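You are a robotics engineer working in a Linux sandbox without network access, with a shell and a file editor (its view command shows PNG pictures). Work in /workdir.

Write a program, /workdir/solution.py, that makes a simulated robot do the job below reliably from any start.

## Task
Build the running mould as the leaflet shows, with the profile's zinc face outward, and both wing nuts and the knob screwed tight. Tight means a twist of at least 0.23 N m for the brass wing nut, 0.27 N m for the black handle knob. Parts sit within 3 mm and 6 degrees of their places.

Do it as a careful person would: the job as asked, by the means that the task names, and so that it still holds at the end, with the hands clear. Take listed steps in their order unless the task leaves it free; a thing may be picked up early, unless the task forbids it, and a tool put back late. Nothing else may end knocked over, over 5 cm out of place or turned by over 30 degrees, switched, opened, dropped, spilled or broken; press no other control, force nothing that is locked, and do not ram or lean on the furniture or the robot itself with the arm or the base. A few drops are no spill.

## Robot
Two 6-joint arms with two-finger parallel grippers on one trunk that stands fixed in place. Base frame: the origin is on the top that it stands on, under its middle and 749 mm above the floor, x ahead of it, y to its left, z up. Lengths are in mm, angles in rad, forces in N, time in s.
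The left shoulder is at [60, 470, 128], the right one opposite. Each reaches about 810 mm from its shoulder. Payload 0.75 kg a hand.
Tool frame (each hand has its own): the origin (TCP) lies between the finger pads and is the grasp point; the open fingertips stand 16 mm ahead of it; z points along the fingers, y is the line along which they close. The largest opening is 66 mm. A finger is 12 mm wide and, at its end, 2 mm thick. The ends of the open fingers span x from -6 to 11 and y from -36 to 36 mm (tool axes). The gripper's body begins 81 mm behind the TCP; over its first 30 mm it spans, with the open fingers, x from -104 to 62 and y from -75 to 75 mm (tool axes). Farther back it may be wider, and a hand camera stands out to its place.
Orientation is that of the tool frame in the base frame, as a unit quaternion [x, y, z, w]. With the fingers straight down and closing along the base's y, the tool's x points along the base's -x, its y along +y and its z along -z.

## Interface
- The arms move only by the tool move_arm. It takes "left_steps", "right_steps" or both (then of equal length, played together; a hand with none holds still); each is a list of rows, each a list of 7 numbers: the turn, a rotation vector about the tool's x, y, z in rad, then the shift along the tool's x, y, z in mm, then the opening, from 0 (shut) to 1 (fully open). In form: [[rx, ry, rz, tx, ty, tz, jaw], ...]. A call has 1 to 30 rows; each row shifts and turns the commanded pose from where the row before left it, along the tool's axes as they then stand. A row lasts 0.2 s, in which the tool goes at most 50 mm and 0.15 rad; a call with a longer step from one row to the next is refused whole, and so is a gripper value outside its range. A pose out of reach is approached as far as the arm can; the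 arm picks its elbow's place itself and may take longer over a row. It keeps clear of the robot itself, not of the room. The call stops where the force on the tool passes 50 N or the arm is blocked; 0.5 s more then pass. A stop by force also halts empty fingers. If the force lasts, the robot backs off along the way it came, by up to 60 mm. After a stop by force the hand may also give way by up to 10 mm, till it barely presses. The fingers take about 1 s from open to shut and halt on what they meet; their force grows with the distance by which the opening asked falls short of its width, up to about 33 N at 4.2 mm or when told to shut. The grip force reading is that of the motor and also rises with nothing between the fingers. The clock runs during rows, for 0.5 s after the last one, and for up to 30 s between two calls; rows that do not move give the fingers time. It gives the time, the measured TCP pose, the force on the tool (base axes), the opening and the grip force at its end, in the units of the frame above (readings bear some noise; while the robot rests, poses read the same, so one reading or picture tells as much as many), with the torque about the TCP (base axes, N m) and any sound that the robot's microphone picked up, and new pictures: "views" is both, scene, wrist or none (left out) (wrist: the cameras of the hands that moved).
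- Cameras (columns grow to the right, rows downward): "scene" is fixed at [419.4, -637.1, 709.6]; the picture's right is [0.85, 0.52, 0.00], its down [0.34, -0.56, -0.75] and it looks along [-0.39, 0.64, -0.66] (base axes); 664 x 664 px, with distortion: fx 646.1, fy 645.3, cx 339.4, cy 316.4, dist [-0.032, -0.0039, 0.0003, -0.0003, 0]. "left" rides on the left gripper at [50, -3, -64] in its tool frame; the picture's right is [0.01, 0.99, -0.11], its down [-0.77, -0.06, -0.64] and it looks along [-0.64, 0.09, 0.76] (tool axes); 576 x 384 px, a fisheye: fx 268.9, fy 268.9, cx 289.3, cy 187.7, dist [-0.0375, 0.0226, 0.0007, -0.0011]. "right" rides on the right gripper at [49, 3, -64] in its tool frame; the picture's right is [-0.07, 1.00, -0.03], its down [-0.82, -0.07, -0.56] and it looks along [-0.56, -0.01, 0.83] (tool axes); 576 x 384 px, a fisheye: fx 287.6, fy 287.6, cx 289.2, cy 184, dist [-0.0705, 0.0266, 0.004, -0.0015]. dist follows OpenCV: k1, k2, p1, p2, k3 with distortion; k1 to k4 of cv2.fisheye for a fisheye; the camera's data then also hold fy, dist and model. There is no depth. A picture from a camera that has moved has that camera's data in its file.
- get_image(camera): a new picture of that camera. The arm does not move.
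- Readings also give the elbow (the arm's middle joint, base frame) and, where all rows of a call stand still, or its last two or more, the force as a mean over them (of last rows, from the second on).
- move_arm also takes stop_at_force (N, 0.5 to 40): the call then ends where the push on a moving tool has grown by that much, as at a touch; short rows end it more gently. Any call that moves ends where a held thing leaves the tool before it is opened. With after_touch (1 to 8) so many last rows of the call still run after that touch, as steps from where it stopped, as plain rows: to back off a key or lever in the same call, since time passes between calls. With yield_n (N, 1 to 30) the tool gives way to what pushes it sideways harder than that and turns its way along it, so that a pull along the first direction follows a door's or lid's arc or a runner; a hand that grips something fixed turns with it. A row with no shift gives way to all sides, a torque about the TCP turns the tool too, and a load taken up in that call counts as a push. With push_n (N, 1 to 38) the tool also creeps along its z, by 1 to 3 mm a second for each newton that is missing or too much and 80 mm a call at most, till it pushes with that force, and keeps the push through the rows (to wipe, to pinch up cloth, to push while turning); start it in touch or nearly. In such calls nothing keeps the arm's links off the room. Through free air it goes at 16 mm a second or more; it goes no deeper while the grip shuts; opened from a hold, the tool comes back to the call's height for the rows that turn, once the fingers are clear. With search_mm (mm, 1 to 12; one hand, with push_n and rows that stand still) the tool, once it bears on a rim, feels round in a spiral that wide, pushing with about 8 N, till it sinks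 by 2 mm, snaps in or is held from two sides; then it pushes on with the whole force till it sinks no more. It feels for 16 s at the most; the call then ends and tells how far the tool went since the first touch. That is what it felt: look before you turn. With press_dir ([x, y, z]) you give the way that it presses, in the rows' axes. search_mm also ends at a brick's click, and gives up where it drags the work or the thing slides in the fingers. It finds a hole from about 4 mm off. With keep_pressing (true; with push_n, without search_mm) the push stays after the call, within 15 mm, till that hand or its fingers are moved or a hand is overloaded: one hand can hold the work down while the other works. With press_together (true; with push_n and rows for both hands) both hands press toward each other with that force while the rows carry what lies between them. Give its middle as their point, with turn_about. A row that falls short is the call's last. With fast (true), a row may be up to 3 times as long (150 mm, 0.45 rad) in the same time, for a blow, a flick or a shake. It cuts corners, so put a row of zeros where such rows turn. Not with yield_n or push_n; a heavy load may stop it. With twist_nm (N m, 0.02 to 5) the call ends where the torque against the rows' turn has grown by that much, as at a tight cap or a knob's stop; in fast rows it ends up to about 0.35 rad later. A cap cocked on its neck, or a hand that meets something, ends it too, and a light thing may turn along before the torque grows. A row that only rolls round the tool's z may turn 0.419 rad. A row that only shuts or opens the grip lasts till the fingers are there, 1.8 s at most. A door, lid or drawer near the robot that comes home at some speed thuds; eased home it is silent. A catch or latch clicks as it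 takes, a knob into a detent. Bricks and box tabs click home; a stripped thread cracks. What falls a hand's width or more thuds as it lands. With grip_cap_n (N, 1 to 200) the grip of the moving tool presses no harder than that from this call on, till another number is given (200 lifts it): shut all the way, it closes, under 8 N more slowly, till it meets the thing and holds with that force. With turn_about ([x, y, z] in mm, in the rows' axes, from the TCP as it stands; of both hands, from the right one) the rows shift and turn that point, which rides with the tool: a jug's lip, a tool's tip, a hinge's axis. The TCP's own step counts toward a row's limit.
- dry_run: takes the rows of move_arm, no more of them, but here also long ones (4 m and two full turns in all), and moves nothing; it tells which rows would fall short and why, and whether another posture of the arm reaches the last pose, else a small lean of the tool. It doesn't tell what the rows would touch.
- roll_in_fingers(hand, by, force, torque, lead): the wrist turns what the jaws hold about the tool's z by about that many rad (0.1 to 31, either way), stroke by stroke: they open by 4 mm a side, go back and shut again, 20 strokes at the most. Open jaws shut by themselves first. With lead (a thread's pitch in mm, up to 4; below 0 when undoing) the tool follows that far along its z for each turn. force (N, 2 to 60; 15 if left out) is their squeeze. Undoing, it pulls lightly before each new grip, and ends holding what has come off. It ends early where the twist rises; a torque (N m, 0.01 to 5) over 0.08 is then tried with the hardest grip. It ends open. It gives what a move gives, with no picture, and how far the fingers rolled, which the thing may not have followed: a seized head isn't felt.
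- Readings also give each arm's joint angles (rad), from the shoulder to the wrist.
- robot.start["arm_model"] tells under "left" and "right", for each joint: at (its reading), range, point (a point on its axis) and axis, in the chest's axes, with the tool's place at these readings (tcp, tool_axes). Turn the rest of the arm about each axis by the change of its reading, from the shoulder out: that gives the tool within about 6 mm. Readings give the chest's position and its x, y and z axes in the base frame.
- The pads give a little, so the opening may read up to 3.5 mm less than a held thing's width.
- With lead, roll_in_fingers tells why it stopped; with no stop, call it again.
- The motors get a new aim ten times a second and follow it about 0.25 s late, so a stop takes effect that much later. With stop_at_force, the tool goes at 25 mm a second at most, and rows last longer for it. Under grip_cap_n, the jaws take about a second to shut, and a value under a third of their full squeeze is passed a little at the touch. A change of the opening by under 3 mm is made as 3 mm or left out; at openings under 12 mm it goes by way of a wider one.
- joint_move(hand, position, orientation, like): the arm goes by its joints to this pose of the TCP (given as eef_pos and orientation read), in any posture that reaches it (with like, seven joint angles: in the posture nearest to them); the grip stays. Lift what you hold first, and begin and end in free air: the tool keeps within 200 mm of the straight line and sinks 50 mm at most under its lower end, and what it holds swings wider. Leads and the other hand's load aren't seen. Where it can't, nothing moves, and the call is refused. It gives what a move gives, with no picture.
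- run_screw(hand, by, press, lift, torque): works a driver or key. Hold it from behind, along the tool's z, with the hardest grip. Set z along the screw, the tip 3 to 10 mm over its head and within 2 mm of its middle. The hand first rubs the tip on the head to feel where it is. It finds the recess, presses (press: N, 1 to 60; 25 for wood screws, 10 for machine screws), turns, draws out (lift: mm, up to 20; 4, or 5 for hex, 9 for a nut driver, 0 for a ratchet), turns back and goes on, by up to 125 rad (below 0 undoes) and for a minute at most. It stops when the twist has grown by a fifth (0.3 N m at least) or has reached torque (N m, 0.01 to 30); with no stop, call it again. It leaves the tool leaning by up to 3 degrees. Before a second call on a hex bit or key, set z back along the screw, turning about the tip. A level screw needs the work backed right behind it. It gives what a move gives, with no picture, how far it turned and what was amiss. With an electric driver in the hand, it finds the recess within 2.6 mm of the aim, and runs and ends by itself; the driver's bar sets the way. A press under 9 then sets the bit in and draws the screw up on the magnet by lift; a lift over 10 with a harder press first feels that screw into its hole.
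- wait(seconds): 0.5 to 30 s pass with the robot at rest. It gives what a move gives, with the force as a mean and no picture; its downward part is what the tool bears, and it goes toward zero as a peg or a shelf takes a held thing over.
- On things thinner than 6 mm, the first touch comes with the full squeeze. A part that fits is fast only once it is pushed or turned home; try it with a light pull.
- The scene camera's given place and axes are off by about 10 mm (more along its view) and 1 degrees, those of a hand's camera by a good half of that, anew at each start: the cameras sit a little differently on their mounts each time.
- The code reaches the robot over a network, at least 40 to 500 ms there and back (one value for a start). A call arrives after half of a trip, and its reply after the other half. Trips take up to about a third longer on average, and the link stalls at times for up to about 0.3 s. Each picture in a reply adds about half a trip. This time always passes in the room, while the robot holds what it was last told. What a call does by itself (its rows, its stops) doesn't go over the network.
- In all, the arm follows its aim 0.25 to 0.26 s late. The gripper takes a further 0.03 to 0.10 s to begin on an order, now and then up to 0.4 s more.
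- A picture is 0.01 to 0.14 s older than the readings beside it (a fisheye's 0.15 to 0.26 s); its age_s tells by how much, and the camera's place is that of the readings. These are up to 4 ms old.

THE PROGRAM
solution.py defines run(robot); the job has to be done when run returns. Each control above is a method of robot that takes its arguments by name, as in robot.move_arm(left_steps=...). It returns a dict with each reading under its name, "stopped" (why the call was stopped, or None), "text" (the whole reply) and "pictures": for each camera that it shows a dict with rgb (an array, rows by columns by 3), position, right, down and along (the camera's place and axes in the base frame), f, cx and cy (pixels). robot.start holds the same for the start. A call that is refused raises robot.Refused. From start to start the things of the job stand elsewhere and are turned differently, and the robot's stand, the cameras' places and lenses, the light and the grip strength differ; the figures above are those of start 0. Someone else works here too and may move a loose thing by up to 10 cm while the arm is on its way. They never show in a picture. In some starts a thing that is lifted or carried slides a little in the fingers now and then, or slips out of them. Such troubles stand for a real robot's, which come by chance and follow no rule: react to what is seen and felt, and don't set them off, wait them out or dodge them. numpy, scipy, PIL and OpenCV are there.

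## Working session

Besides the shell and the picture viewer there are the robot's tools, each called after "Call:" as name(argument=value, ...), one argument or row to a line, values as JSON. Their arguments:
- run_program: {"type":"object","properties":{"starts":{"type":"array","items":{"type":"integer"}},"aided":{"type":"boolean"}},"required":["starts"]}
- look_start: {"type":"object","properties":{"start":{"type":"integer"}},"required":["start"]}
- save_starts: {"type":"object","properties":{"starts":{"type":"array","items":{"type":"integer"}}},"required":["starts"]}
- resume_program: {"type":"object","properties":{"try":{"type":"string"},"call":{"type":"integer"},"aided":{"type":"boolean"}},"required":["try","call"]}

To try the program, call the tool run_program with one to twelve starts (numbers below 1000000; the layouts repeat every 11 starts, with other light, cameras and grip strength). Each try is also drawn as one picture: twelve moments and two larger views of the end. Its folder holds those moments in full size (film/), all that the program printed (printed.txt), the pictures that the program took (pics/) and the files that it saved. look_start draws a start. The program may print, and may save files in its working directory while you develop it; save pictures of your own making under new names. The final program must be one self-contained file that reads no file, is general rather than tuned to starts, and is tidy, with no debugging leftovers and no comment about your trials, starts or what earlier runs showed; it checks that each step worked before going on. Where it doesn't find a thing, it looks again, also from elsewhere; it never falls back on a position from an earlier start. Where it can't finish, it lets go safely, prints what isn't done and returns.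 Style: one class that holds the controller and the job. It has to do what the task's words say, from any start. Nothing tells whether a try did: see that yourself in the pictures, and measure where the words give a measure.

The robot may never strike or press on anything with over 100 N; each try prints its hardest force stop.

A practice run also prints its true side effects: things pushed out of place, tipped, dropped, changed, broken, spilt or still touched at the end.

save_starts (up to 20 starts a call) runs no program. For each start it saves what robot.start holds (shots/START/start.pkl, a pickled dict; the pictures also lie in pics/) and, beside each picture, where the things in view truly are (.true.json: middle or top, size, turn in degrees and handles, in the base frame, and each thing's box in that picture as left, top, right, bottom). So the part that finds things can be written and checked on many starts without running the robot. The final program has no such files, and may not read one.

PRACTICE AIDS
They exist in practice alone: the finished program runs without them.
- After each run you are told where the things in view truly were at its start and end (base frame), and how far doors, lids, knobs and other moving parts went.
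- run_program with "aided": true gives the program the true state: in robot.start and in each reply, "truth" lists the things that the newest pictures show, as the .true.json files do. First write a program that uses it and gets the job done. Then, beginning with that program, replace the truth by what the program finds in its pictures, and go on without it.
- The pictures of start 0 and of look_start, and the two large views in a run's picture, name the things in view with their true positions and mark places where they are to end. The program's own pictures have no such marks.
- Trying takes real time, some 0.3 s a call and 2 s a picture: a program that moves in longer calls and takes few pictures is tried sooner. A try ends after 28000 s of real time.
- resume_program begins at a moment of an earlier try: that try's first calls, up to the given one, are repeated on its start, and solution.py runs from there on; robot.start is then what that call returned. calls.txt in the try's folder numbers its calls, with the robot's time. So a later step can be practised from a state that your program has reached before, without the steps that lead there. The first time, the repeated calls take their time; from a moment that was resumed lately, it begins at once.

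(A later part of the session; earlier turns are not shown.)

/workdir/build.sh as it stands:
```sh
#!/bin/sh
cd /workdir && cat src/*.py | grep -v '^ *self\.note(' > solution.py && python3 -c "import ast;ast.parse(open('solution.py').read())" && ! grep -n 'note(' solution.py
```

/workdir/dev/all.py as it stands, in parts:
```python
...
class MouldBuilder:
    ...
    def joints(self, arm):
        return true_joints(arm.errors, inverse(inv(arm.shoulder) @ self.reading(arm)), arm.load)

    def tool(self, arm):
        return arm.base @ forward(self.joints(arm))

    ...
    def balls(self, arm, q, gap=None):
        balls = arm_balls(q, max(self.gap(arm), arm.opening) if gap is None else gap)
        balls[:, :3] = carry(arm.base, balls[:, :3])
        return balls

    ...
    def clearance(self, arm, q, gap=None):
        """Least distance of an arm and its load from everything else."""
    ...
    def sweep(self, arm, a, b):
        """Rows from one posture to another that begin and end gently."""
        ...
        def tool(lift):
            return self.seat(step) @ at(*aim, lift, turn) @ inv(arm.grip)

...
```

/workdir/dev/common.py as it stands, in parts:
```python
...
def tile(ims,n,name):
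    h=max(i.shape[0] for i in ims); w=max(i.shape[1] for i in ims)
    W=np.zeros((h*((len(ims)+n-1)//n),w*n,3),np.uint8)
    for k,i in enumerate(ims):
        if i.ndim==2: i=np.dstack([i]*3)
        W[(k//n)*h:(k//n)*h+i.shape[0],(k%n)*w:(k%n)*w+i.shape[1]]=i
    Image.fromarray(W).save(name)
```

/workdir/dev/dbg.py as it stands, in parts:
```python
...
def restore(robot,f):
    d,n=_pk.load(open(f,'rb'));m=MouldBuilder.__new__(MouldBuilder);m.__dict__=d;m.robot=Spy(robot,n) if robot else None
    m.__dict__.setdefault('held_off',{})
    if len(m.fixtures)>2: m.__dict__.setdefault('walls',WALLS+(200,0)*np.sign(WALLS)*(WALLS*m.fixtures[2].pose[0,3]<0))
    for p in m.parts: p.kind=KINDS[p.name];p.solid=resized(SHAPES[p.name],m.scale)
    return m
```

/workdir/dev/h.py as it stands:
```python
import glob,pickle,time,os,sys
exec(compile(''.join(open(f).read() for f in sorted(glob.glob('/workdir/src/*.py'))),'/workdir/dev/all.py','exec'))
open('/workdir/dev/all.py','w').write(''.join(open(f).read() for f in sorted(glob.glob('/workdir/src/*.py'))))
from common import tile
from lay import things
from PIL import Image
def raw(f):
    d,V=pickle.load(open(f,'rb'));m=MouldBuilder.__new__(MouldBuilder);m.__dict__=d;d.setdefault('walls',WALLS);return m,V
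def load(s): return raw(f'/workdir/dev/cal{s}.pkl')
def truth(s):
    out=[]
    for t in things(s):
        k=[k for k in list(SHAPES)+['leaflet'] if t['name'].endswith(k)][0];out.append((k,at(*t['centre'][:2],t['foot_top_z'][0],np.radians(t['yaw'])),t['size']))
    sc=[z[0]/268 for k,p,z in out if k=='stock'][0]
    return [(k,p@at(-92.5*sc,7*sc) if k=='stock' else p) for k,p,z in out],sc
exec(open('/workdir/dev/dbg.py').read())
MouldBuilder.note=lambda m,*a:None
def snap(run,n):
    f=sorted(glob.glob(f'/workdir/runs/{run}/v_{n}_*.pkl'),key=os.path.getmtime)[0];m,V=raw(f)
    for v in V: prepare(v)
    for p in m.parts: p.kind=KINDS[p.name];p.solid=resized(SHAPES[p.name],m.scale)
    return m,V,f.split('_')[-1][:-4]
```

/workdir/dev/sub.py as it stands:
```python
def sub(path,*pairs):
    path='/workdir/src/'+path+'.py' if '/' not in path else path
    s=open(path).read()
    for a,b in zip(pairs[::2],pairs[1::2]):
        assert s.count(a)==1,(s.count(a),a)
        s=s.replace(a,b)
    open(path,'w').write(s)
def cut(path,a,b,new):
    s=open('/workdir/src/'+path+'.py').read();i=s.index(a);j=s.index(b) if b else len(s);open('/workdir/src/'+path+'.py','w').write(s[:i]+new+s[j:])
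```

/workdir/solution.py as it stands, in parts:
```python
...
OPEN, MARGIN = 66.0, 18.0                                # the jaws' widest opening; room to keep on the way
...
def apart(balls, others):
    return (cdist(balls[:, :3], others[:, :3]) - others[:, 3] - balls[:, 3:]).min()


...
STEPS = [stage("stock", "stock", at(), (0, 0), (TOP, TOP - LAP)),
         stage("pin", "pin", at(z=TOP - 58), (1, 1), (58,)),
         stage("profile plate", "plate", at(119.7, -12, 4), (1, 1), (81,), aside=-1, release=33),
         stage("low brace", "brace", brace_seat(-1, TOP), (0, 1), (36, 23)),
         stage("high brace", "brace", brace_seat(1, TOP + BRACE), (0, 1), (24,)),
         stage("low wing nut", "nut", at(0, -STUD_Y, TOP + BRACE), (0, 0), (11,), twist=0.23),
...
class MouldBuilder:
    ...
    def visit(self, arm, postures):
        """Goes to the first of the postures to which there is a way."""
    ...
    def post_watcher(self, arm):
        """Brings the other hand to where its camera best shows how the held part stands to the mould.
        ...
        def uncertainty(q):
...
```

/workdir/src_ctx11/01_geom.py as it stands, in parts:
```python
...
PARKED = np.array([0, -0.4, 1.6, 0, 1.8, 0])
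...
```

```bash
cd /workdir; grep -E " tight |MISHAP|^   !|checkpoint| site " runs/052_start5005/log.txt | cut -c1-220; cat runs/052_start5005/err.txt | grep -E "^[0-9]|, in " | cut -c1-120; grep -E "checkpoint" runs/052_start5009/log.txt | cut -c1-100
```

```text
  92 == checkpoint set_up t 142.00 cpu 54
  234 site [185.0 -60.0 -8.5 -140.0]
  323 == checkpoint slipper t 326.60 cpu 93
  436 == checkpoint inserted stock t 448.60 cpu 99
  443 == checkpoint stock t 457.20 cpu 99
   ! 444 move_arm stopped in row 4 (left hand): the force on the tool passed its limit at 50 N (the readings are from after the stop) (hand on the other arm); the commanded pose is now the measured one
  444 MISHAP the left arm was stopped on its way
  444 == checkpoint mishap t 459.70 cpu 100
  597 == checkpoint inserted pin t 696.40 cpu 107
  604 == checkpoint pin t 705.80 cpu 108
  674 == checkpoint inserted profile plate t 797.80 cpu 112
  681 == checkpoint profile plate t 806.80 cpu 114
  755 == checkpoint inserted low brace t 899.90 cpu 120
  762 == checkpoint low brace t 908.90 cpu 121
  892 == checkpoint inserted high brace t 1043.60 cpu 129
  899 == checkpoint high brace t 1053.00 cpu 130
  952 == checkpoint inserted low wing nut t 1119.50 cpu 135
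  1076 == checkpoint before screw t 1329.20 cpu 145
   ! 1167 move_arm stopped in row 16 (left hand): the torque grew by the amount asked; the commanded pose is now the measured one
  1171 tight 16.00 0.09 [0.0 2.9 4.7 4.9] [252.7 -150.7 74.1]
  1310 == checkpoint before screw t 1755.00 cpu 155
   ! 1359 move_arm stopped in row 16 (left hand): the torque grew by the amount asked; the commanded pose is now the measured one
  1365 tight 15.60 0.10 [0.0 2.4 3.0 4.0 4.3 5.0] [250.4 -151.8 75.5]
  1394 == checkpoint low wing nut t 1875.60 cpu 160
  1441 == checkpoint inserted high wing nut t 1932.10 cpu 164
  1448 == checkpoint before screw t 1941.20 cpu 166
   ! 1537 move_arm stopped in row 25 (right hand): the torque grew by the amount asked; the commanded pose is now the measured one
  1541 tight 16.00 0.12 [0.0 3.5 4.4 5.0] [113.5 26.6 75.5]
  1552 == checkpoint high wing nut t 2175.40 cpu 169
  1635 == checkpoint inserted knob t 2281.40 cpu 176
  1642 == checkpoint before screw t 2291.20 cpu 177
   ! 1735 move_arm stopped in row 5 (right hand): the torque grew by the amount asked; the commanded pose is now the measured one
  1751 tight 37.10 0.13 [0.0 -1.2 2.6 3.5 2.8 4.0 3.6 3.7 3.7 4.2 4.1 4.1 4.0 4.5 4.7 4.9] [115.1 -13.2 97.2]
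  1762 == checkpoint knob t 2535.50 cpu 181
444 Traceback (most recent call last):
  File "solution.py", line 2089, in build
  File "solution.py", line 2028, in advance
  File "solution.py", line 2131, in g
  File "solution.py", line 2012, in mount
  File "solution.py", line 2000, in set_on
  File "solution.py", line 1985, in fetch
  File "solution.py", line 2131, in g
  File "solution.py", line 1623, in take
  File "solution.py", line 1618, in begin
  File "solution.py", line 1005, in park
  File "solution.py", line 988, in travel
  File "solution.py", line 981, in glide
  92 == checkpoint set_up t 157.30 cpu 66
  219 == checkpoint slipper t 306.70 cpu 104
  299 == checkpoint inserted stock t 408.70 cpu 108
  306 == checkpoint stock t 418.70 cpu 109
  369 == checkpoint inserted pin t 504.70 cpu 114
  376 == checkpoint pin t 515.00 cpu 114
  383 == checkpoint mishap t 532.40 cpu 115
  517 == checkpoint inserted profile plate t 751.50 cpu 125
  524 == checkpoint profile plate t 762.20 cpu 126
  611 == checkpoint inserted low brace t 876.80 cpu 134
  618 == checkpoint low brace t 888.40 cpu 135
  719 == checkpoint inserted high brace t 1014.00 cpu 143
  726 == checkpoint high brace t 1025.60 cpu 144
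  771 == checkpoint inserted low wing nut t 1096.60 cpu 147
  801 == checkpoint before screw t 1167.90 cpu 152
  943 == checkpoint low wing nut t 1520.50 cpu 157
  1001 == checkpoint inserted high wing nut t 1601.50 cpu 162
  1008 == checkpoint before screw t 1613.70 cpu 164
  1128 == checkpoint high wing nut t 1919.10 cpu 167
  1174 == checkpoint inserted knob t 1988.90 cpu 170
  1181 == checkpoint before screw t 1999.40 cpu 171
  1330 == checkpoint knob t 2341.10 cpu 177
```

```bash
cd /workdir; ./build.sh; cd dev; cat > w5.py <<'EOF'
from h import *
a=restore(None,'/workdir/runs/052_start5005/ck_443.pkl');b=restore(None,'/workdir/runs/052_start5005/ck_444.pkl')
for m in (a,b):
    L,R=m.arms
    for x in m.arms: print(x.name,'q',x.q,'j',m.joints(x),m.tool(x)[:3,3],m.reply[x.name+'_ft_force'])
    A,B=m.balls(L,m.joints(L)),m.balls(R,m.joints(R));D=cdist(A[:,:3],B[:,:3])-A[:,3:]-B[:,3]
    for k in np.argsort(D.ravel())[:3]:
        i,j=np.unravel_index(k,D.shape);print(' ',len(A),i,j,D[i,j].round(1),A[i],B[j])
    print('clear',m.clearance(L,L.q),m.clearance(L,m.joints(L)))
L=a.arms[0];g=PARKED*L.mirror
print([round(a.clearance(L,q)) for q in a.sweep(L,L.q,g)])
EOF
python3 w5.py; grep -n "_BALLS = " -A3 ../src/01_geom.py | cut -c1-150; grep -n "def arm_balls" -A14 ../src/01_geom.py; grep -n "def stride" -A4 ../src/01_geom.py; for r in 049_start5004 049_start5006 048_start93; do grep -i "stopped\|blocked" ../runs/$r/calls.txt | grep -v "torque grew" | cut -c1-260 | head -3; done
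```

```text
left q [-1.35  0.75  0.84 -0.31  1.4  -2.01] j [-1.35  0.78  0.88 -0.32  1.4  -2.02] [ 124.28 -100.15   81.36] [-7.4, 28.2, -20.4]
right q [0.6  0.5  1.82 1.24 1.7  1.24] j [0.6  0.48 1.81 1.28 1.73 1.26] [ 248.07 -111.42  149.24] [-1.8, -1.6, 16.3]
  43 21 11 -0.3 [ 188.31 -126.05  171.02   28.  ] [ 217.52 -126.98  162.78    2.7 ]
  43 21 12 -0.3 [ 188.31 -126.05  171.02   28.  ] [ 218.59 -124.59  168.18    2.7 ]
  43 21 13 3.9 [ 188.31 -126.05  171.02   28.  ] [ 222.82 -133.08  163.88    4.  ]
clear 6.0513344057223435 -10.546748544894267
left q [-1.37  0.8   0.66 -0.3   1.56 -2.05] j [-1.35  0.86  0.71 -0.3   1.58 -2.08] [123.31 -95.98  84.51] [5.5, -22.3, 0.3]
right q [0.6  0.5  1.82 1.24 1.7  1.24] j [0.59 0.46 1.81 1.28 1.75 1.26] [ 249.04 -115.09  157.24] [-1.1, -2.0, 0.8]
  43 21 11 -0.1 [ 187.99 -130.87  170.58   28.  ] [ 218.57 -130.9   170.71    2.7 ]
  43 21 12 1.5 [ 187.99 -130.87  170.58   28.  ] [ 219.65 -128.56  176.12    2.7 ]
  43 21 13 4.4 [ 187.99 -130.87  170.58   28.  ] [ 223.9  -136.99  171.72    4.  ]
clear 30.456958507698076 -10.28950292405678
[1, -8, -7, 5, 15, 26, 46, 60, 60, 60, 60, 60, 60, 60, 60, 60, 60, 60, 60, 60, 60, 60, 60, 60, 60, 60, 60, 60, 60]
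155:FINGER_BALLS = np.array([(0.5, 1.5, 13, 2.7), (6.5, 1.5, 13, 2.7), (0, 3, 5, 4), (8, 3, 5, 4), (0, 5, -7, 6),
156-                         (10, 5, -7, 6), (1, 8, -22, 9), (12, 8, -22, 9), (7, 14, -44, 21), (7, 18, -64, 26),
157-                         (0, 20, -100, 28)])
158:PALM_BALLS = np.array([(0, 65, -87, 19), (0, -65, -87, 19), (0, 42, -99, 28), (0, -42, -99, 28), (54, 0, -70, 20),
159-                       (42, 0, -98, 22), (0, 0, -115, 38), (-55, 0, -125, 25), (-88, 0, -112, 35), (0, 0, -160, 40),
160-                       (0, 0, -200, 48)], float)
161:MAST_BALLS = np.array([(0, 0, 0, 54), (0, 0, 30, 54), (0, 0, 60, 39)]
162-                      + [(-0.28 * (z - 60), 0, z, 32) for z in range(90, 700, 30)])
163-
164-
165:def arm_balls(q, gap):
166-    """Balls that cover the hand and, as the last ten, the forearm and the upper arm."""
167-    T, (_, _, elbow, wrist, _, _), _ = skeleton(q)
168-    finger = FINGER_BALLS + (0, gap / 2, 0, 0)
169-    hand = np.vstack([finger, finger * (1, -1, 1, 1), PALM_BALLS])
170-    hand[:, :3] = carry(T, hand[:, :3])
171-    share = np.arange(6)[:, None] / 6
172-    links = np.vstack([elbow + share * (wrist - elbow), (1 - share[1:5]) * elbow])
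173-    return np.vstack([hand, np.hstack([links, np.full((10, 1), 44)])])
174-
175-
137:def stride(turns):
138-    """About how far the hand goes for these turns of the joints."""
139-    return norm(turns * (450, 450, 350, 200, 200, 130))
140-
141-
```

```bash
cd /workdir/dev && python3 - <<'EOF'
from sub import sub
sub('13_hand','''    def post_watcher(self, arm):
''','''    def post_watcher(self, arm, drop=0):
''',
'''        The knob is watched from across its swing, for its round outline tells little of that from elsewhere."""
''','''        It keeps clear of the working hand's way down by the drop and up again. The knob is watched from across its
        swing, for its round outline tells little of that from elsewhere."""
''',
'''        return self.visit(watcher, sorted(postures, key=uncertainty))
''','''        lifts = np.linspace(-drop, max(0, 50 - drop), 6)
        swept = np.vstack([self.balls(arm, arm.q, OPEN)[:-4] + (0, 0, lift, 0) for lift in lifts])
        postures.sort(key=lambda q: (apart(self.balls(watcher, q), swept) < 32, uncertainty(q)))
        return self.visit(watcher, postures)
''',
'''                self.post_watcher(arm)
''','''                self.post_watcher(arm, entries[0] + 12 - step.release)
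''')
EOF
cat > w6.py <<'EOF'
from h import *
for n,st in ((436,0),(674,2),(1635,7)):
    m=restore(None,f'/workdir/runs/052_start5005/ck_{n}.pkl');arm=m.errand.arm;s=STEPS[st];d=m.scale*s.entries[0]+12-s.release
    m.visit=lambda w,P:print(s.name,len(P),[round(apart(m.balls(w,q),m.balls(arm,arm.q,OPEN))) for q in P[:4]])
    m.post_watcher(arm,d)
EOF
python3 w6.py; cd ..; ./build.sh && awk 'length>120' solution.py; cp solution.py plain_053.py; grep -c "open(" solution.py
```

```text
stock 24 [46, 45, 40, 84]
profile plate 24 [77, 64, 61, 72]
knob 24 [49, 44, 77, 59]
0
```

Call:
run_program(
  starts=[6000,6001,6002,6003,6004,6005,6006,6007,6008,6009],
)

```text
start 6000: the program ran to its end; ended at 2053 s after 1282 calls; force stops 0; side effects: none; picture: runs/053_start6000/film.png
truly, at the start (base frame, mm): slotted beech slipper middle [97.0, -110.0, 52.0], turned 81.0 degrees; notched pine stock middle [-41.0, 232.0, 52.0], turned 113.0 degrees; zinc profile plate middle [54.0, 195.0, 49.0], turned -80.0 degrees; red-headed locking pin middle [71.0, 94.0, 34.0], turned -55.0 degrees; dark wooden brace middle [145.0, -205.0, 1.0], turned -174.0 degrees; dark wooden brace middle [-42.0, -332.0, 1.0], turned 166.0 degrees; brass wing nut middle [90.0, 45.0, 5.0], turned 44.0 degrees; brass wing nut middle [254.0, 150.0, 5.0], turned 95.0 degrees; black handle knob middle [115.0, 212.0, 21.0], turned 73.0 degrees; slotted wooden block middle [57.0, 181.0, 7.0], turned 100.0 degrees
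truly, at the end (base frame, mm): slotted beech slipper middle [229.0, -66.0, 52.0], turned -172.0 degrees; notched pine stock middle [144.0, -72.0, 52.0], turned -172.0 degrees; zinc profile plate middle [117.0, -72.0, 49.0], turned -172.0 degrees; red-headed locking pin middle [229.0, -66.0, 55.0], turned 133.0 degrees; dark wooden brace middle [159.0, -118.0, 92.0], turned -19.0 degrees; dark wooden brace middle [147.0, -37.0, 81.0], turned 36.0 degrees; brass wing nut middle [240.0, -147.0, 106.0], turned -180.0 degrees; brass wing nut middle [218.0, 15.0, 95.0], turned 175.0 degrees; black handle knob middle [77.0, -89.0, 123.0], turned -99.0 degrees
The running mould is built and screwed tight.

start 6001: the program ran to its end; ended at 2123 s after 1460 calls; force stops 0; side effects: none; picture: runs/053_start6001/film.png
truly, at the start (base frame, mm): slotted beech slipper middle [53.0, -131.0, 57.0], turned 110.0 degrees; notched pine stock middle [-66.0, 218.0, 57.0], turned 115.0 degrees; zinc profile plate middle [81.0, 233.0, 54.0], turned -98.0 degrees; red-headed locking pin middle [66.0, 120.0, 37.0], turned 62.0 degrees; dark wooden brace middle [51.0, -254.0, 1.0], turned -179.0 degrees; dark wooden brace middle [-3.0, -334.0, 1.0], turned -179.0 degrees; brass wing nut middle [214.0, 46.0, 5.0], turned 91.0 degrees; brass wing nut middle [192.0, 183.0, 5.0], turned 71.0 degrees; black handle knob middle [239.0, 321.0, 23.0], turned 120.0 degrees; slotted wooden block middle [79.0, 218.0, 7.0], turned 82.0 degrees
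truly, at the end (base frame, mm): slotted beech slipper middle [187.0, -50.0, 57.0], turned -151.0 degrees; notched pine stock middle [100.0, -90.0, 57.0], turned -151.0 degrees; zinc profile plate middle [73.0, -100.0, 54.0], turned -151.0 degrees; red-headed locking pin middle [187.0, -50.0, 61.0], turned -150.0 degrees; dark wooden brace middle [90.0, -52.0, 89.0], turned -123.0 degrees; dark wooden brace middle [133.0, -132.0, 101.0], turned 1.0 degrees; brass wing nut middle [230.0, -130.0, 117.0], turned 78.0 degrees; brass wing nut middle [143.0, 30.0, 105.0], turned -164.0 degrees; black handle knob middle [38.0, -133.0, 136.0], turned 101.0 degrees
The running mould is built and screwed tight.

start 6002: the program ran to its end; ended at 2432 s after 1824 calls; force stops 0; side effects: none; picture: runs/053_start6002/film.png
truly, at the start (base frame, mm): slotted beech slipper middle [55.0, -169.0, 55.0], turned 79.0 degrees; notched pine stock middle [-29.0, 215.0, 55.0], turned 115.0 degrees; zinc profile plate middle [97.0, 247.0, 52.0], turned -86.0 degrees; red-headed locking pin middle [105.0, 137.0, 36.0], turned 16.0 degrees; dark wooden brace middle [173.0, -238.0, 1.0], turned -178.0 degrees; dark wooden brace middle [42.0, -347.0, 1.0], turned -170.0 degrees; brass wing nut middle [208.0, 123.0, 4.0], turned 100.0 degrees; brass wing nut middle [244.0, 166.0, 4.0], turned 130.0 degrees; black handle knob middle [187.0, 300.0, 22.0], turned 95.0 degrees; slotted wooden block middle [98.0, 232.0, 7.0], turned 94.0 degrees
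truly, at the end (base frame, mm): slotted beech slipper middle [199.0, 17.0, 55.0], turned -141.0 degrees; notched pine stock middle [124.0, -37.0, 55.0], turned -141.0 degrees; zinc profile plate middle [99.0, -51.0, 52.0], turned -141.0 degrees; red-headed locking pin middle [200.0, 16.0, 59.0], turned -126.0 degrees; dark wooden brace middle [107.0, -2.0, 86.0], turned -112.0 degrees; dark wooden brace middle [163.0, -70.0, 98.0], turned 12.0 degrees; brass wing nut middle [255.0, -52.0, 114.0], turned -42.0 degrees; brass wing nut middle [143.0, 85.0, 101.0], turned 90.0 degrees; black handle knob middle [71.0, -88.0, 132.0], turned -31.0 degrees
The running mould is built and screwed tight.

start 6003: the program ran to its end; ended at 3452 s after 2468 calls; force stops 0; side effects: none; picture: runs/053_start6003/film.png
truly, at the start (base frame, mm): slotted beech slipper middle [99.0, -156.0, 54.0], turned 94.0 degrees; notched pine stock middle [-124.0, 128.0, 55.0], turned 93.0 degrees; zinc profile plate middle [58.0, 217.0, 52.0], turned -66.0 degrees; red-headed locking pin middle [101.0, 120.0, 36.0], turned 1.0 degrees; dark wooden brace middle [95.0, -257.0, 2.0], turned -178.0 degrees; dark wooden brace middle [89.0, -332.0, 2.0], turned 179.0 degrees; brass wing nut middle [154.0, 80.0, 6.0], turned 99.0 degrees; brass wing nut middle [205.0, 173.0, 6.0], turned 72.0 degrees; black handle knob middle [72.0, 337.0, 23.0], turned 68.0 degrees; slotted wooden block middle [64.0, 204.0, 8.0], turned 114.0 degrees
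truly, at the end (base frame, mm): slotted beech slipper middle [224.0, -57.0, 54.0], turned -172.0 degrees; notched pine stock middle [136.0, -61.0, 55.0], turned -173.0 degrees; zinc profile plate middle [109.0, -60.0, 52.0], turned -173.0 degrees; red-headed locking pin middle [225.0, -57.0, 58.0], turned -142.0 degrees; dark wooden brace middle [141.0, -25.0, 84.0], turned -144.0 degrees; dark wooden brace middle [152.0, -109.0, 96.0], turned 160.0 degrees; brass wing nut middle [236.0, -141.0, 111.0], turned 117.0 degrees; brass wing nut middle [213.0, 28.0, 99.0], turned 177.0 degrees; black handle knob middle [67.0, -76.0, 128.0], turned 95.0 degrees
Mishap: the low brace doesn't go in.
Mishap: the low brace doesn't go in.
Mishap: the low brace doesn't go in.
The running mould is built and screwed tight.

start 6004: the program ran to its end; ended at 2264 s after 1270 calls; force stops 0; side effects: none; picture: runs/053_start6004/film.png
truly, at the start (base frame, mm): slotted beech slipper middle [38.0, -144.0, 58.0], turned 103.0 degrees; notched pine stock middle [-65.0, 192.0, 59.0], turned 94.0 degrees; zinc profile plate middle [52.0, 234.0, 55.0], turned -110.0 degrees; red-headed locking pin middle [15.0, 132.0, 40.0], turned -169.0 degrees; dark wooden brace middle [94.0, -247.0, 5.0], turned -168.0 degrees; dark wooden brace middle [104.0, -304.0, 5.0], turned -177.0 degrees; brass wing nut middle [185.0, 125.0, 8.0], turned 75.0 degrees; brass wing nut middle [207.0, 219.0, 8.0], turned 127.0 degrees; black handle knob middle [161.0, 377.0, 26.0], turned 91.0 degrees; slotted wooden block middle [47.0, 220.0, 11.0], turned 70.0 degrees
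truly, at the end (base frame, mm): slotted beech slipper middle [187.0, 9.0, 58.0], turned -142.0 degrees; notched pine stock middle [112.0, -42.0, 59.0], turned -142.0 degrees; zinc profile plate middle [88.0, -55.0, 55.0], turned -142.0 degrees; red-headed locking pin middle [188.0, 9.0, 62.0], turned 48.0 degrees; dark wooden brace middle [149.0, -75.0, 101.0], turned 10.0 degrees; dark wooden brace middle [97.0, -7.0, 89.0], turned -113.0 degrees; brass wing nut middle [240.0, -60.0, 116.0], turned 103.0 degrees; brass wing nut middle [134.0, 78.0, 104.0], turned -107.0 degrees; black handle knob middle [59.0, -92.0, 134.0], turned 150.0 degrees
The running mould is built and screwed tight.

start 6005: the program ran to its end; ended at 2376 s after 1527 calls; force stops 0; side effects: none; picture: runs/053_start6005/film.png
truly, at the start (base frame, mm): slotted beech slipper middle [190.0, 134.0, 59.0], turned -88.0 degrees; notched pine stock middle [210.0, -280.0, 60.0], turned -71.0 degrees; zinc profile plate middle [299.0, -130.0, 56.0], turned 96.0 degrees; red-headed locking pin middle [287.0, -21.0, 41.0], turned -84.0 degrees; dark wooden brace middle [75.0, 245.0, 6.0], turned 11.0 degrees; dark wooden brace middle [234.0, 351.0, 6.0], turned 15.0 degrees; brass wing nut middle [106.0, -183.0, 9.0], turned -116.0 degrees; brass wing nut middle [67.0, -98.0, 9.0], turned -103.0 degrees; black handle knob middle [113.0, -295.0, 27.0], turned -41.0 degrees; leaflet middle [445.0, 41.0, 129.0], turned -78.0 degrees; slotted wooden block middle [298.0, -115.0, 12.0], turned -84.0 degrees
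truly, at the end (base frame, mm): slotted beech slipper middle [215.0, 42.0, 59.0], turned -89.0 degrees; notched pine stock middle [210.0, -50.0, 60.0], turned -89.0 degrees; zinc profile plate middle [206.0, -78.0, 57.0], turned -89.0 degrees; red-headed locking pin middle [215.0, 42.0, 64.0], turned -172.0 degrees; dark wooden brace middle [260.0, -39.0, 102.0], turned 63.0 degrees; dark wooden brace middle [172.0, -41.0, 90.0], turned 118.0 degrees; brass wing nut middle [303.0, 44.0, 118.0], turned -38.0 degrees; brass wing nut middle [127.0, 41.0, 106.0], turned -157.0 degrees; black handle knob middle [218.0, -122.0, 136.0], turned -132.0 degrees
The running mould is built and screwed tight.

start 6006: the program ran to its end; ended at 2197 s after 1580 calls; force stops 0; side effects: none; picture: runs/053_start6006/film.png
truly, at the start (base frame, mm): slotted beech slipper middle [87.0, -123.0, 54.0], turned 97.0 degrees; notched pine stock middle [-130.0, 235.0, 54.0], turned 95.0 degrees; zinc profile plate middle [93.0, 183.0, 51.0], turned -91.0 degrees; red-headed locking pin middle [92.0, 68.0, 34.0], turned 139.0 degrees; dark wooden brace middle [77.0, -234.0, -3.0], turned -155.0 degrees; dark wooden brace middle [-25.0, -332.0, -3.0], turned -178.0 degrees; brass wing nut middle [145.0, 43.0, 1.0], turned 103.0 degrees; brass wing nut middle [235.0, 116.0, 1.0], turned 95.0 degrees; black handle knob middle [168.0, 293.0, 20.0], turned 81.0 degrees; slotted wooden block middle [93.0, 168.0, 3.0], turned 89.0 degrees
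truly, at the end (base frame, mm): slotted beech slipper middle [211.0, -1.0, 54.0], turned -150.0 degrees; notched pine stock middle [123.0, -42.0, 54.0], turned -151.0 degrees; zinc profile plate middle [95.0, -51.0, 51.0], turned -151.0 degrees; red-headed locking pin middle [211.0, -1.0, 58.0], turned -11.0 degrees; dark wooden brace middle [112.0, -4.0, 86.0], turned -122.0 degrees; dark wooden brace middle [158.0, -85.0, 99.0], turned 2.0 degrees; brass wing nut middle [165.0, 80.0, 103.0], turned 174.0 degrees; brass wing nut middle [257.0, -81.0, 115.0], turned 114.0 degrees; black handle knob middle [60.0, -86.0, 134.0], turned 57.0 degrees
Mishap: the brace isn't where it should be.
The running mould is built and screwed tight.

start 6007: the program ran to its end; ended at 2200 s after 1394 calls; force stops 0; side effects: none; picture: runs/053_start6007/film.png
truly, at the start (base frame, mm): slotted beech slipper middle [15.0, -126.0, 52.0], turned 92.0 degrees; notched pine stock middle [-11.0, 195.0, 53.0], turned 84.0 degrees; zinc profile plate middle [118.0, 172.0, 49.0], turned -91.0 degrees; red-headed locking pin middle [116.0, 65.0, 34.0], turned -92.0 degrees; dark wooden brace middle [31.0, -229.0, 0.0], turned 169.0 degrees; dark wooden brace middle [-10.0, -311.0, 0.0], turned -164.0 degrees; brass wing nut middle [188.0, -3.0, 3.0], turned 103.0 degrees; brass wing nut middle [236.0, 223.0, 3.0], turned 90.0 degrees; black handle knob middle [183.0, 315.0, 21.0], turned 42.0 degrees; slotted wooden block middle [118.0, 157.0, 6.0], turned 89.0 degrees
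truly, at the end (base frame, mm): slotted beech slipper middle [152.0, -105.0, 52.0], turned 59.0 degrees; notched pine stock middle [204.0, -31.0, 53.0], turned 59.0 degrees; zinc profile plate middle [221.0, -10.0, 49.0], turned 59.0 degrees; red-headed locking pin middle [153.0, -104.0, 56.0], turned -33.0 degrees; dark wooden brace middle [229.0, -56.0, 82.0], turned -93.0 degrees; dark wooden brace middle [156.0, -15.0, 94.0], turned -149.0 degrees; brass wing nut middle [225.0, -148.0, 97.0], turned -72.0 degrees; brass wing nut middle [79.0, -61.0, 109.0], turned -70.0 degrees; black handle knob middle [234.0, 34.0, 126.0], turned -25.0 degrees
The running mould is built and screwed tight.

start 6008: the program ran to its end; ended at 2037 s after 1153 calls; force stops 0; side effects: none; picture: runs/053_start6008/film.png
truly, at the start (base frame, mm): slotted beech slipper middle [142.0, 179.0, 58.0], turned -88.0 degrees; notched pine stock middle [241.0, -266.0, 58.0], turned -127.0 degrees; zinc profile plate middle [138.0, -150.0, 55.0], turned 86.0 degrees; red-headed locking pin middle [146.0, -40.0, 39.0], turned -16.0 degrees; dark wooden brace middle [167.0, 275.0, 3.0], turned -5.0 degrees; dark wooden brace middle [198.0, 329.0, 3.0], turned -11.0 degrees; brass wing nut middle [53.0, -82.0, 7.0], turned -100.0 degrees; brass wing nut middle [-19.0, -173.0, 7.0], turned -55.0 degrees; black handle knob middle [9.0, -292.0, 25.0], turned -83.0 degrees; leaflet middle [482.0, -18.0, 125.0], turned -98.0 degrees; slotted wooden block middle [139.0, -135.0, 10.0], turned -94.0 degrees
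truly, at the end (base frame, mm): slotted beech slipper middle [306.0, -27.0, 58.0], turned 161.0 degrees; notched pine stock middle [221.0, 9.0, 58.0], turned 161.0 degrees; zinc profile plate middle [196.0, 22.0, 55.0], turned 161.0 degrees; red-headed locking pin middle [306.0, -26.0, 62.0], turned -155.0 degrees; dark wooden brace middle [243.0, 42.0, 89.0], turned -171.0 degrees; dark wooden brace middle [214.0, -42.0, 101.0], turned 133.0 degrees; brass wing nut middle [335.0, 57.0, 105.0], turned 171.0 degrees; brass wing nut middle [277.0, -110.0, 117.0], turned -70.0 degrees; black handle knob middle [149.0, 26.0, 135.0], turned 23.0 degrees
The running mould is built and screwed tight.

start 6009: the program ran to its end; ended at 2073 s after 1377 calls; force stops 0; side effects: none; picture: runs/053_start6009/film.png
truly, at the start (base frame, mm): slotted beech slipper middle [112.0, -106.0, 56.0], turned 81.0 degrees; notched pine stock middle [-120.0, 204.0, 57.0], turned 87.0 degrees; zinc profile plate middle [109.0, 236.0, 53.0], turned -84.0 degrees; red-headed locking pin middle [120.0, 129.0, 38.0], turned -104.0 degrees; dark wooden brace middle [136.0, -224.0, 3.0], turned -180.0 degrees; dark wooden brace middle [173.0, -287.0, 3.0], turned -169.0 degrees; brass wing nut middle [193.0, 87.0, 7.0], turned 86.0 degrees; brass wing nut middle [234.0, 170.0, 7.0], turned 65.0 degrees; black handle knob middle [173.0, 357.0, 25.0], turned 136.0 degrees; slotted wooden block middle [110.0, 222.0, 9.0], turned 96.0 degrees
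truly, at the end (base frame, mm): slotted beech slipper middle [197.0, -29.0, 56.0], turned 138.0 degrees; notched pine stock middle [134.0, 36.0, 57.0], turned 138.0 degrees; zinc profile plate middle [118.0, 58.0, 53.0], turned 138.0 degrees; dark wooden brace middle [108.0, -8.0, 99.0], turned -70.0 degrees; dark wooden brace middle [165.0, 57.0, 87.0], turned -14.0 degrees; brass wing nut middle [139.0, -93.0, 114.0], turned -180.0 degrees; brass wing nut middle [255.0, 35.0, 102.0], turned 58.0 degrees; black handle knob middle [77.0, 79.0, 131.0], turned -138.0 degrees
Mishap: the nut isn't where it should be.
The running mould is built and screwed tight.
```

```bash
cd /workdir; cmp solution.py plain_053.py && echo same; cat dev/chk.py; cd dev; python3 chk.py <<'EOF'
6000 229 -66 52 -172 144 -72 52 -172 117 -72 49 -172 229 -66 55 159 -118 92 -19 147 -37 81 36 240 -147 106 218 15 95 77 -89 123
6001 187 -50 57 -151 100 -90 57 -151 73 -100 54 -151 187 -50 61 90 -52 89 -123 133 -132 101 1 230 -130 117 143 30 105 38 -133 136
6002 199 17 55 -141 124 -37 55 -141 99 -51 52 -141 200 16 59 107 -2 86 -112 163 -70 98 12 255 -52 114 143 85 101 71 -88 132
6003 224 -57 54 -172 136 -61 55 -173 109 -60 52 -173 225 -57 58 141 -25 84 -144 152 -109 96 160 236 -141 111 213 28 99 67 -76 128
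6004 187 9 58 -142 112 -42 59 -142 88 -55 55 -142 188 9 62 149 -75 101 10 97 -7 89 -113 240 -60 116 134 78 104 59 -92 134
6005 215 42 59 -89 210 -50 60 -89 206 -78 57 -89 215 42 64 260 -39 102 63 172 -41 90 118 303 44 118 127 41 106 218 -122 136
6006 211 -1 54 -150 123 -42 54 -151 95 -51 51 -151 211 -1 58 112 -4 86 -122 158 -85 99 2 165 80 103 257 -81 115 60 -86 134
6007 152 -105 52 59 204 -31 53 59 221 -10 49 59 153 -104 56 229 -56 82 -93 156 -15 94 -149 225 -148 97 79 -61 109 234 34 126
6008 306 -27 58 161 221 9 58 161 196 22 55 161 306 -26 62 243 42 89 -171 214 -42 101 133 335 57 105 277 -110 117 149 26 135
6009 197 -29 56 138 134 36 57 138 118 58 53 138 nan nan nan 108 -8 99 -70 165 57 87 -14 139 -93 114 255 35 102 77 79 131
EOF
cat pl.py; ls ../runs/053_start6009/pics | grep png | tail -8; ls ../runs/053_start6009/film
```

```text
same
"""stdin: start, slipper xyz yaw, stock xyz yaw, plate xyz yaw, pin xyz, brace xyz yaw x2, nut xyz x2, knob xyz"""
from h import *
for line in sys.stdin:
    v=list(map(float,line.replace(',',' ').split()));s=int(v[0]);sc=truth(s%11)[1];v=v[1:];P=[]
    for n in (4,4,4,3,4,4,3,3,3): P.append(np.array(v[:n]));v=v[n:]
    sl,st,pl,pin,b1,b2,n1,n2,kn=P
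    if b1[2]>b2[2]: b1,b2=b2,b1
    if n1[2]>n2[2]: n1,n2=n2,n1
    d=n2-n1;yaw=np.degrees(np.arctan2(d[1],d[0]))-90;yaw=sl[3]+np.clip((yaw-sl[3]+180)%360-180,-.5,.5)
    T=at(*sl[:3],np.radians(yaw))@at(z=-60*sc);out=[]
    for nm,p,ideal,a in (('st',st,(92.5,-7,60.5),0),('pl',pl,(119.7,-12,57.5),0),('pin',pin,(0,0,63.85),0),('b1',b1,(82.5,-44,91),28.07),('b2',b2,(82.5,44,103),-28.07),('n1',n1,(0,-88,106.5),0),('n2',n2,(0,88,118.5),0),('kn',kn,(165,0,136.5),0)):
        o=carry(inv(T),p[:3])-sc*np.array(ideal);w=360 if nm in('st','pl') else 180
        out.append('%s %.1f'%(nm,norm(o))+('(%.1f,%.1f,%.1f)'%tuple(o) if norm(o)>1.8 else '')+('/%.0f°'%((p[3]-yaw-a+w/2)%w-w/2) if len(p)>3 else ''))
    print(s,*out)
6000 st 1.7/0° pl 2.2(0.1,2.1,-0.7)/0° pin 0.6 b1 1.3/0° b2 1.2/1° n1 0.5 n2 0.7 kn 2.4(-0.2,2.3,-0.4)
6001 st 1.0/0° pl 1.9(0.3,1.9,-0.4)/0° pin 0.0 b1 1.3/0° b2 1.6/1° n1 0.6 n2 0.7 kn 1.7
6002 st 1.6/-0° pl 1.5/-0° pin 1.4 b1 0.8/1° b2 0.5/1° n1 0.8 n2 0.7 kn 0.4
6003 st 2.1(-1.7,-1.1,0.5)/-1° pl 1.7/-1° pin 1.0 b1 1.8(-1.8,-0.4,0.0)/0° b2 1.6/0° n1 0.9 n2 0.8 kn 2.7(-1.3,-2.3,0.1)
6004 st 2.0(-0.9,1.7,0.5)/0° pl 2.5(-0.9,2.3,-0.5)/0° pin 1.0 b1 1.5/1° b2 0.6/1° n1 0.0 n2 0.2 kn 2.2(-0.1,2.1,0.4)
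6005 st 0.9/0° pl 1.1/0° pin 1.1 b1 0.5/-1° b2 0.8/0° n1 0.7 n2 0.7 kn 1.1
6006 st 1.1/-1° pl 1.6/-1° pin 0.1 b1 0.9/0° b2 1.0/0° n1 0.6 n2 0.7 kn 1.3
6007 st 0.9/-0° pl 1.7/-0° pin 1.4 b1 2.3(1.8,1.5,0.0)/-0° b2 0.6/-0° n1 0.5 n2 0.7 kn 2.1(1.9,0.7,0.1)
6008 st 1.5/0° pl 2.0(-0.6,1.9,-0.5)/0° pin 1.0 b1 1.0/0° b2 1.2/0° n1 0.3 n2 0.8 kn 1.5
6009 st 1.2/0° pl 0.8/0° pin nan b1 1.2/0° b2 1.6/0° n1 0.4 n2 0.6 kn 0.7
"""pl.py RUN from to [n,n,...]: list a plain run's pictures, or tile the given ones"""
from h import *
import json
run,a,b=sys.argv[1],int(sys.argv[2]),int(sys.argv[3]);ims=[]
for f in sorted(glob.glob(f'/workdir/runs/{run}/pics/*.json'),key=lambda f:int(os.path.basename(f).split('_')[0])):
    n=int(os.path.basename(f).split('_')[0])
    if a<=n<=b:
        if len(sys.argv)<5: print('%d%s(%d,%d,%d)'%(n,f.split('_')[-1][0],*json.load(open(f))['position']),end=' ')
        elif str(n) in sys.argv[4].split(','):
            im=np.array(Image.open(f[:-4]+'png').convert('RGB'));im=(255*(im/255)**.75).astype(np.uint8)
            cv2.putText(im,os.path.basename(f)[:-5],(5,375),0,.7,(255,255,0),2);ims.append(im)
print()
if ims: tile(ims,3,sys.argv[5] if len(sys.argv)>5 else 'a.png')
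918_left.png
923_left.png
927_left.png
932_left.png
939_right.png
943_right.png
964_left.png
968_left.png
00_0s.png
01_55s.png
02_99s.png
03_190s.png
04_309s.png
05_472s.png
06_724s.png
07_900s.png
08_1108s.png
09_1371s.png
10_1694s.png
11_2073s.png
```

View /workdir/runs/053_start6009/film.png

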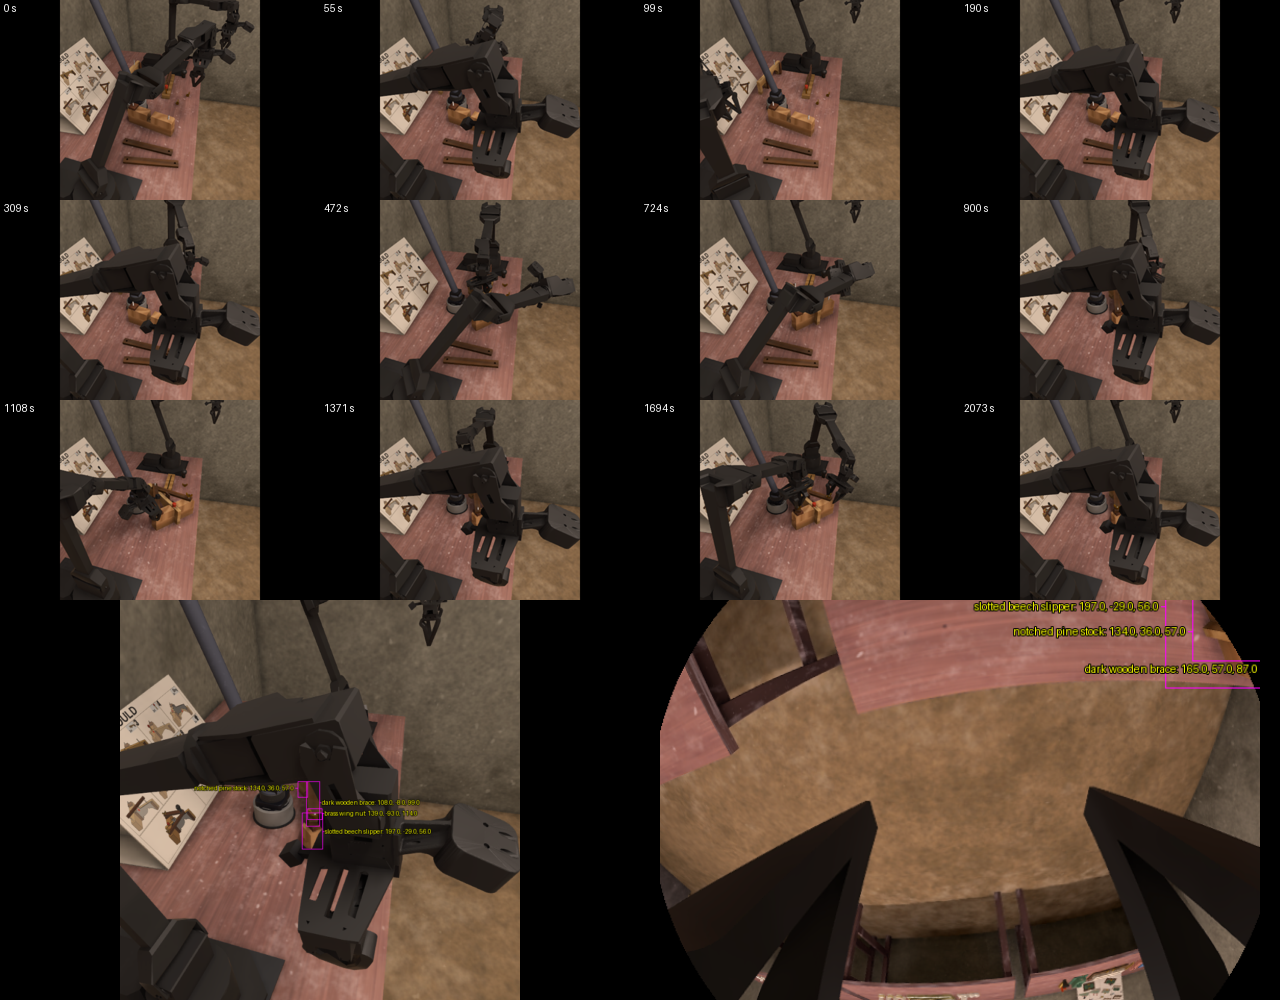

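```bash
cd /workdir/dev && cat > w7.py <<'EOF'
from h import *
ims=[]
for s in range(6000,6010):
    F=sorted(glob.glob(f'/workdir/runs/053_start{s}/pics/*.png'),key=lambda f:int(os.path.basename(f).split('_')[0]))
    for f in (F[-3:] if s==6009 else F[-1:]):
        im=np.array(Image.open(f).convert('RGB'));im=(255*(im/255)**.75).astype(np.uint8)
        cv2.putText(im,'%d %s'%(s,os.path.basename(f)[:-4]),(5,375),0,.7,(255,255,0),2);ims.append(im)
tile(ims,3,'a.png')
EOF
python3 w7.py; ls -la a.png ../a.png 2>/dev/null; python3 pl.py 053_start6003 600 1900 | cut -c1-5000; sed -n 900,903p ../runs/053_start6003/calls.txt | cut -c1-200
```

```text
-rw-r--r-- 1 agent agent 3543636 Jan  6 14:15 a.png
609r(115,-41,209) 611l(163,189,219) 615r(115,-42,202) 617l(163,189,219) 622r(115,-42,188) 624l(163,189,219) 627r(115,-42,210) 629l(163,189,219) 637r(109,-45,197) 639l(163,189,219) 644r(109,-45,183) 646l(163,189,219) 653r(110,-44,207) 655l(290,103,218) 663r(105,-49,192) 665l(290,103,218) 673r(105,-49,193) 675l(290,103,218) 680r(105,-48,180) 682l(290,103,218) 685r(105,-48,203) 687l(290,103,218) 696r(103,-52,189) 698l(290,103,218) 703r(102,-51,175) 705l(290,103,218) 711r(103,-49,199) 713l(213,168,191) 723r(98,-54,182) 725l(213,168,191) 729r(98,-54,182) 731l(213,168,191) 736r(99,-55,183) 738l(213,168,191) 744r(98,-55,168) 746l(213,168,191) 749r(99,-52,193) 751l(213,168,191) 759r(96,-58,175) 761l(213,168,191) 767r(94,-58,175) 769l(213,168,191) 774r(94,-58,162) 776l(213,168,191) 787r(35,-253,83) 799r(35,-255,96) 803r(198,-125,323) 807r(280,-9,300) 812r(83,-52,306) 816r(276,-202,304) 821r(158,-205,277) 825r(37,-380,278) 829r(-2,-206,334) 833r(89,-174,283) 841r(63,-250,125) 845r(66,-251,97) 858r(65,-252,122) 869r(114,-42,208) 871l(191,182,241) 877r(114,-40,201) 879l(191,182,241) 884r(113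,-40,200) 886l(191,182,241) 890r(113,-39,200) 892l(191,182,241) 897r(113,-39,188) 899l(191,182,241) 902r(114,-37,212) 904l(191,182,241) 910r(109,-43,197) 912l(191,182,241) 917r(108,-43,182) 919l(191,182,241) 924r(109,-42,207) 926l(155,180,186) 934r(105,-47,190) 936l(155,180,186) 943r(105,-48,191) 945l(155,180,186) 950r(105,-47,177) 952l(155,180,186) 955r(106,-46,203) 957l(155,180,186) 963r(100,-52,186) 965l(155,180,186) 970r(100,-52,171) 972l(155,180,186) 977r(100,-50,196) 979l(217,123,221) 987r(96,-55,178) 989l(217,123,221) 993r(96,-55,180) 995l(217,123,221) 1001r(96,-55,166) 1003l(217,123,221) 1006r(97,-53,190) 1008l(217,123,221) 1014r(94,-59,173) 1016l(217,123,221) 1024r(94,-58,174) 1026l(217,123,221) 1034r(93,-59,172) 1036l(217,123,221) 1044r(93,-58,174) 1046l(217,123,221) 1058r(94,-58,159) 1060l(217,123,221) 1071r(35,-254,80) 1081r(36,-259,94) 1085r(206,-126,336) 1089r(227,10,318) 1093r(118,-94,272) 1097r(322,-121,288) 1103r(234,-297,293) 1107r(-34,-230,299) 1111r(118,-195,345) 1115r(103,-326,328) 1122r(69,-253,125) 1126r(68,-254,96) 1139r(69,-253,123) 1148r(115,-41,208) 1150l(195,190,219) 1161r(115,-41,203) 1163l(195,190,219) 1168r(115,-40,189) 1170l(195,190,219) 1173r(116,-38,212) 1175l(195,190,219) 1185r(111,-44,199) 1187l(195,190,219) 1192r(110,-44,185) 1194l(195,190,219) 1200r(111,-44,208) 1202l(233,155,222) 1210r(106,-49,193) 1212l(233,155,222) 1218r(106,-48,193) 1220l(233,155,222) 1226r(105,-48,179) 1228l(233,155,222) 1231r(106,-47,205) 1233l(233,155,222) 1241r(102,-52,188) 1243l(233,155,222) 1248r(102,-52,175) 1250l(233,155,222) 1255r(102,-52,198) 1257l(275,96,255) 1261r(99,-54,183) 1263l(275,96,255) 1268r(98,-54,170) 1270l(275,96,255) 1273r(98,-53,196) 1275l(275,96,255) 1279r(96,-57,177) 1281l(275,96,255) 1285r(95,-56,178) 1287l(275,96,255) 1292r(94,-56,165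) 1294l(275,96,255) 1305r(41,-256,88) 1317r(40,-261,97) 1321r(258,-196,292) 1325r(146,6,303) 1329r(247,-70,307) 1333r(155,-167,327) 1337r(74,-245,331) 1342r(259,-288,311) 1347r(26,-382,276) 1352r(-32,-219,291) 1360r(67,-254,124) 1364r(70,-255,95) 1375r(70,-255,123) 1383r(116,-41,210) 1385l(161,195,186) 1391r(114,-40,203) 1393l(161,195,186) 1405r(115,-40,202) 1407l(161,195,186) 1413r(114,-40,187) 1415l(161,195,186) 1418r(115,-39,214) 1421l(161,195,186) 1427r(111,-45,199) 1429l(161,195,186) 1435r(111,-45,184) 1437l(161,195,186) 1443r(111,-44,207) 1445l(348,5,205) 1453r(107,-49,194) 1455l(348,5,205) 1460r(107,-49,180) 1462l(348,5,205) 1465r(108,-47,203) 1467l(348,5,205) 1473r(104,-54,189) 1475l(348,5,205) 1481r(105,-55,189) 1483l(348,5,205) 1491r(105,-54,189) 1493l(348,5,205) 1498r(105,-54,175) 1500l(348,5,205) 1506r(105,-54,163) 1508l(348,5,205) 1516r(105,-53,149) 1518l(348,5,205) 1523r(106,-52,189) 1525l(348,5,205) 1531r(148,-323,137) 1535r(147,-323,109) 1549r(146,-324,140) 1559r(216,-125,226) 1561l(174,27,174) 1565r(216,-125,219) 1567l(174,27,174) 1571r(217,-125,218) 1573l(174,27,174) 1578r(217,-124,205) 1580l(174,27,174) 1589r(217,-124,190) 1591l(174,27,174) 1596r(217,-124,236) 1598l(174,27,174) 1605l(189,128,130) 1609l(191,129,100) 1623l(191,128,121) 1632l(263,36,193) 1634r(220,-182,169) 1640l(263,37,186) 1642r(220,-182,169) 1649l(263,36,175) 1651r(220,-182,169) 1656l(263,35,218) 1658r(220,-182,169) 1665r(149,-140,305) 1670r(203,-46,262) 1675r(78,-12,256) 1679r(82,-107,284) 1684r(118,-84,230) 1688r(116,-84,200) 1702r(159,-11,292) 1706r(99,-145,237) 1711r(96,-69,292) 1715r(202,-104,263) 1720r(119,-84,223) 1724r(117,-86,199) 1741r(114,-71,267) 1745r(178,-173,269) 1749r(229,2,284) 1754r(96,-151,298) 1759r(247,-135,231) 1763r(251,-135,206) 1783l(165,22,230) 1787l(165,21,200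) 1871l(183,66,214) 1873r(252,-134,205) 1880r(143,-48,313) 1884r(51,-154,283) 1889r(143,-149,247) 1894r(269,-72,290) 1898r(249,-130,230) 
900 1093.0 s get_image
901 1094.2 s wait
902 1094.4 s get_image
903 1096.0 s joint_move
```

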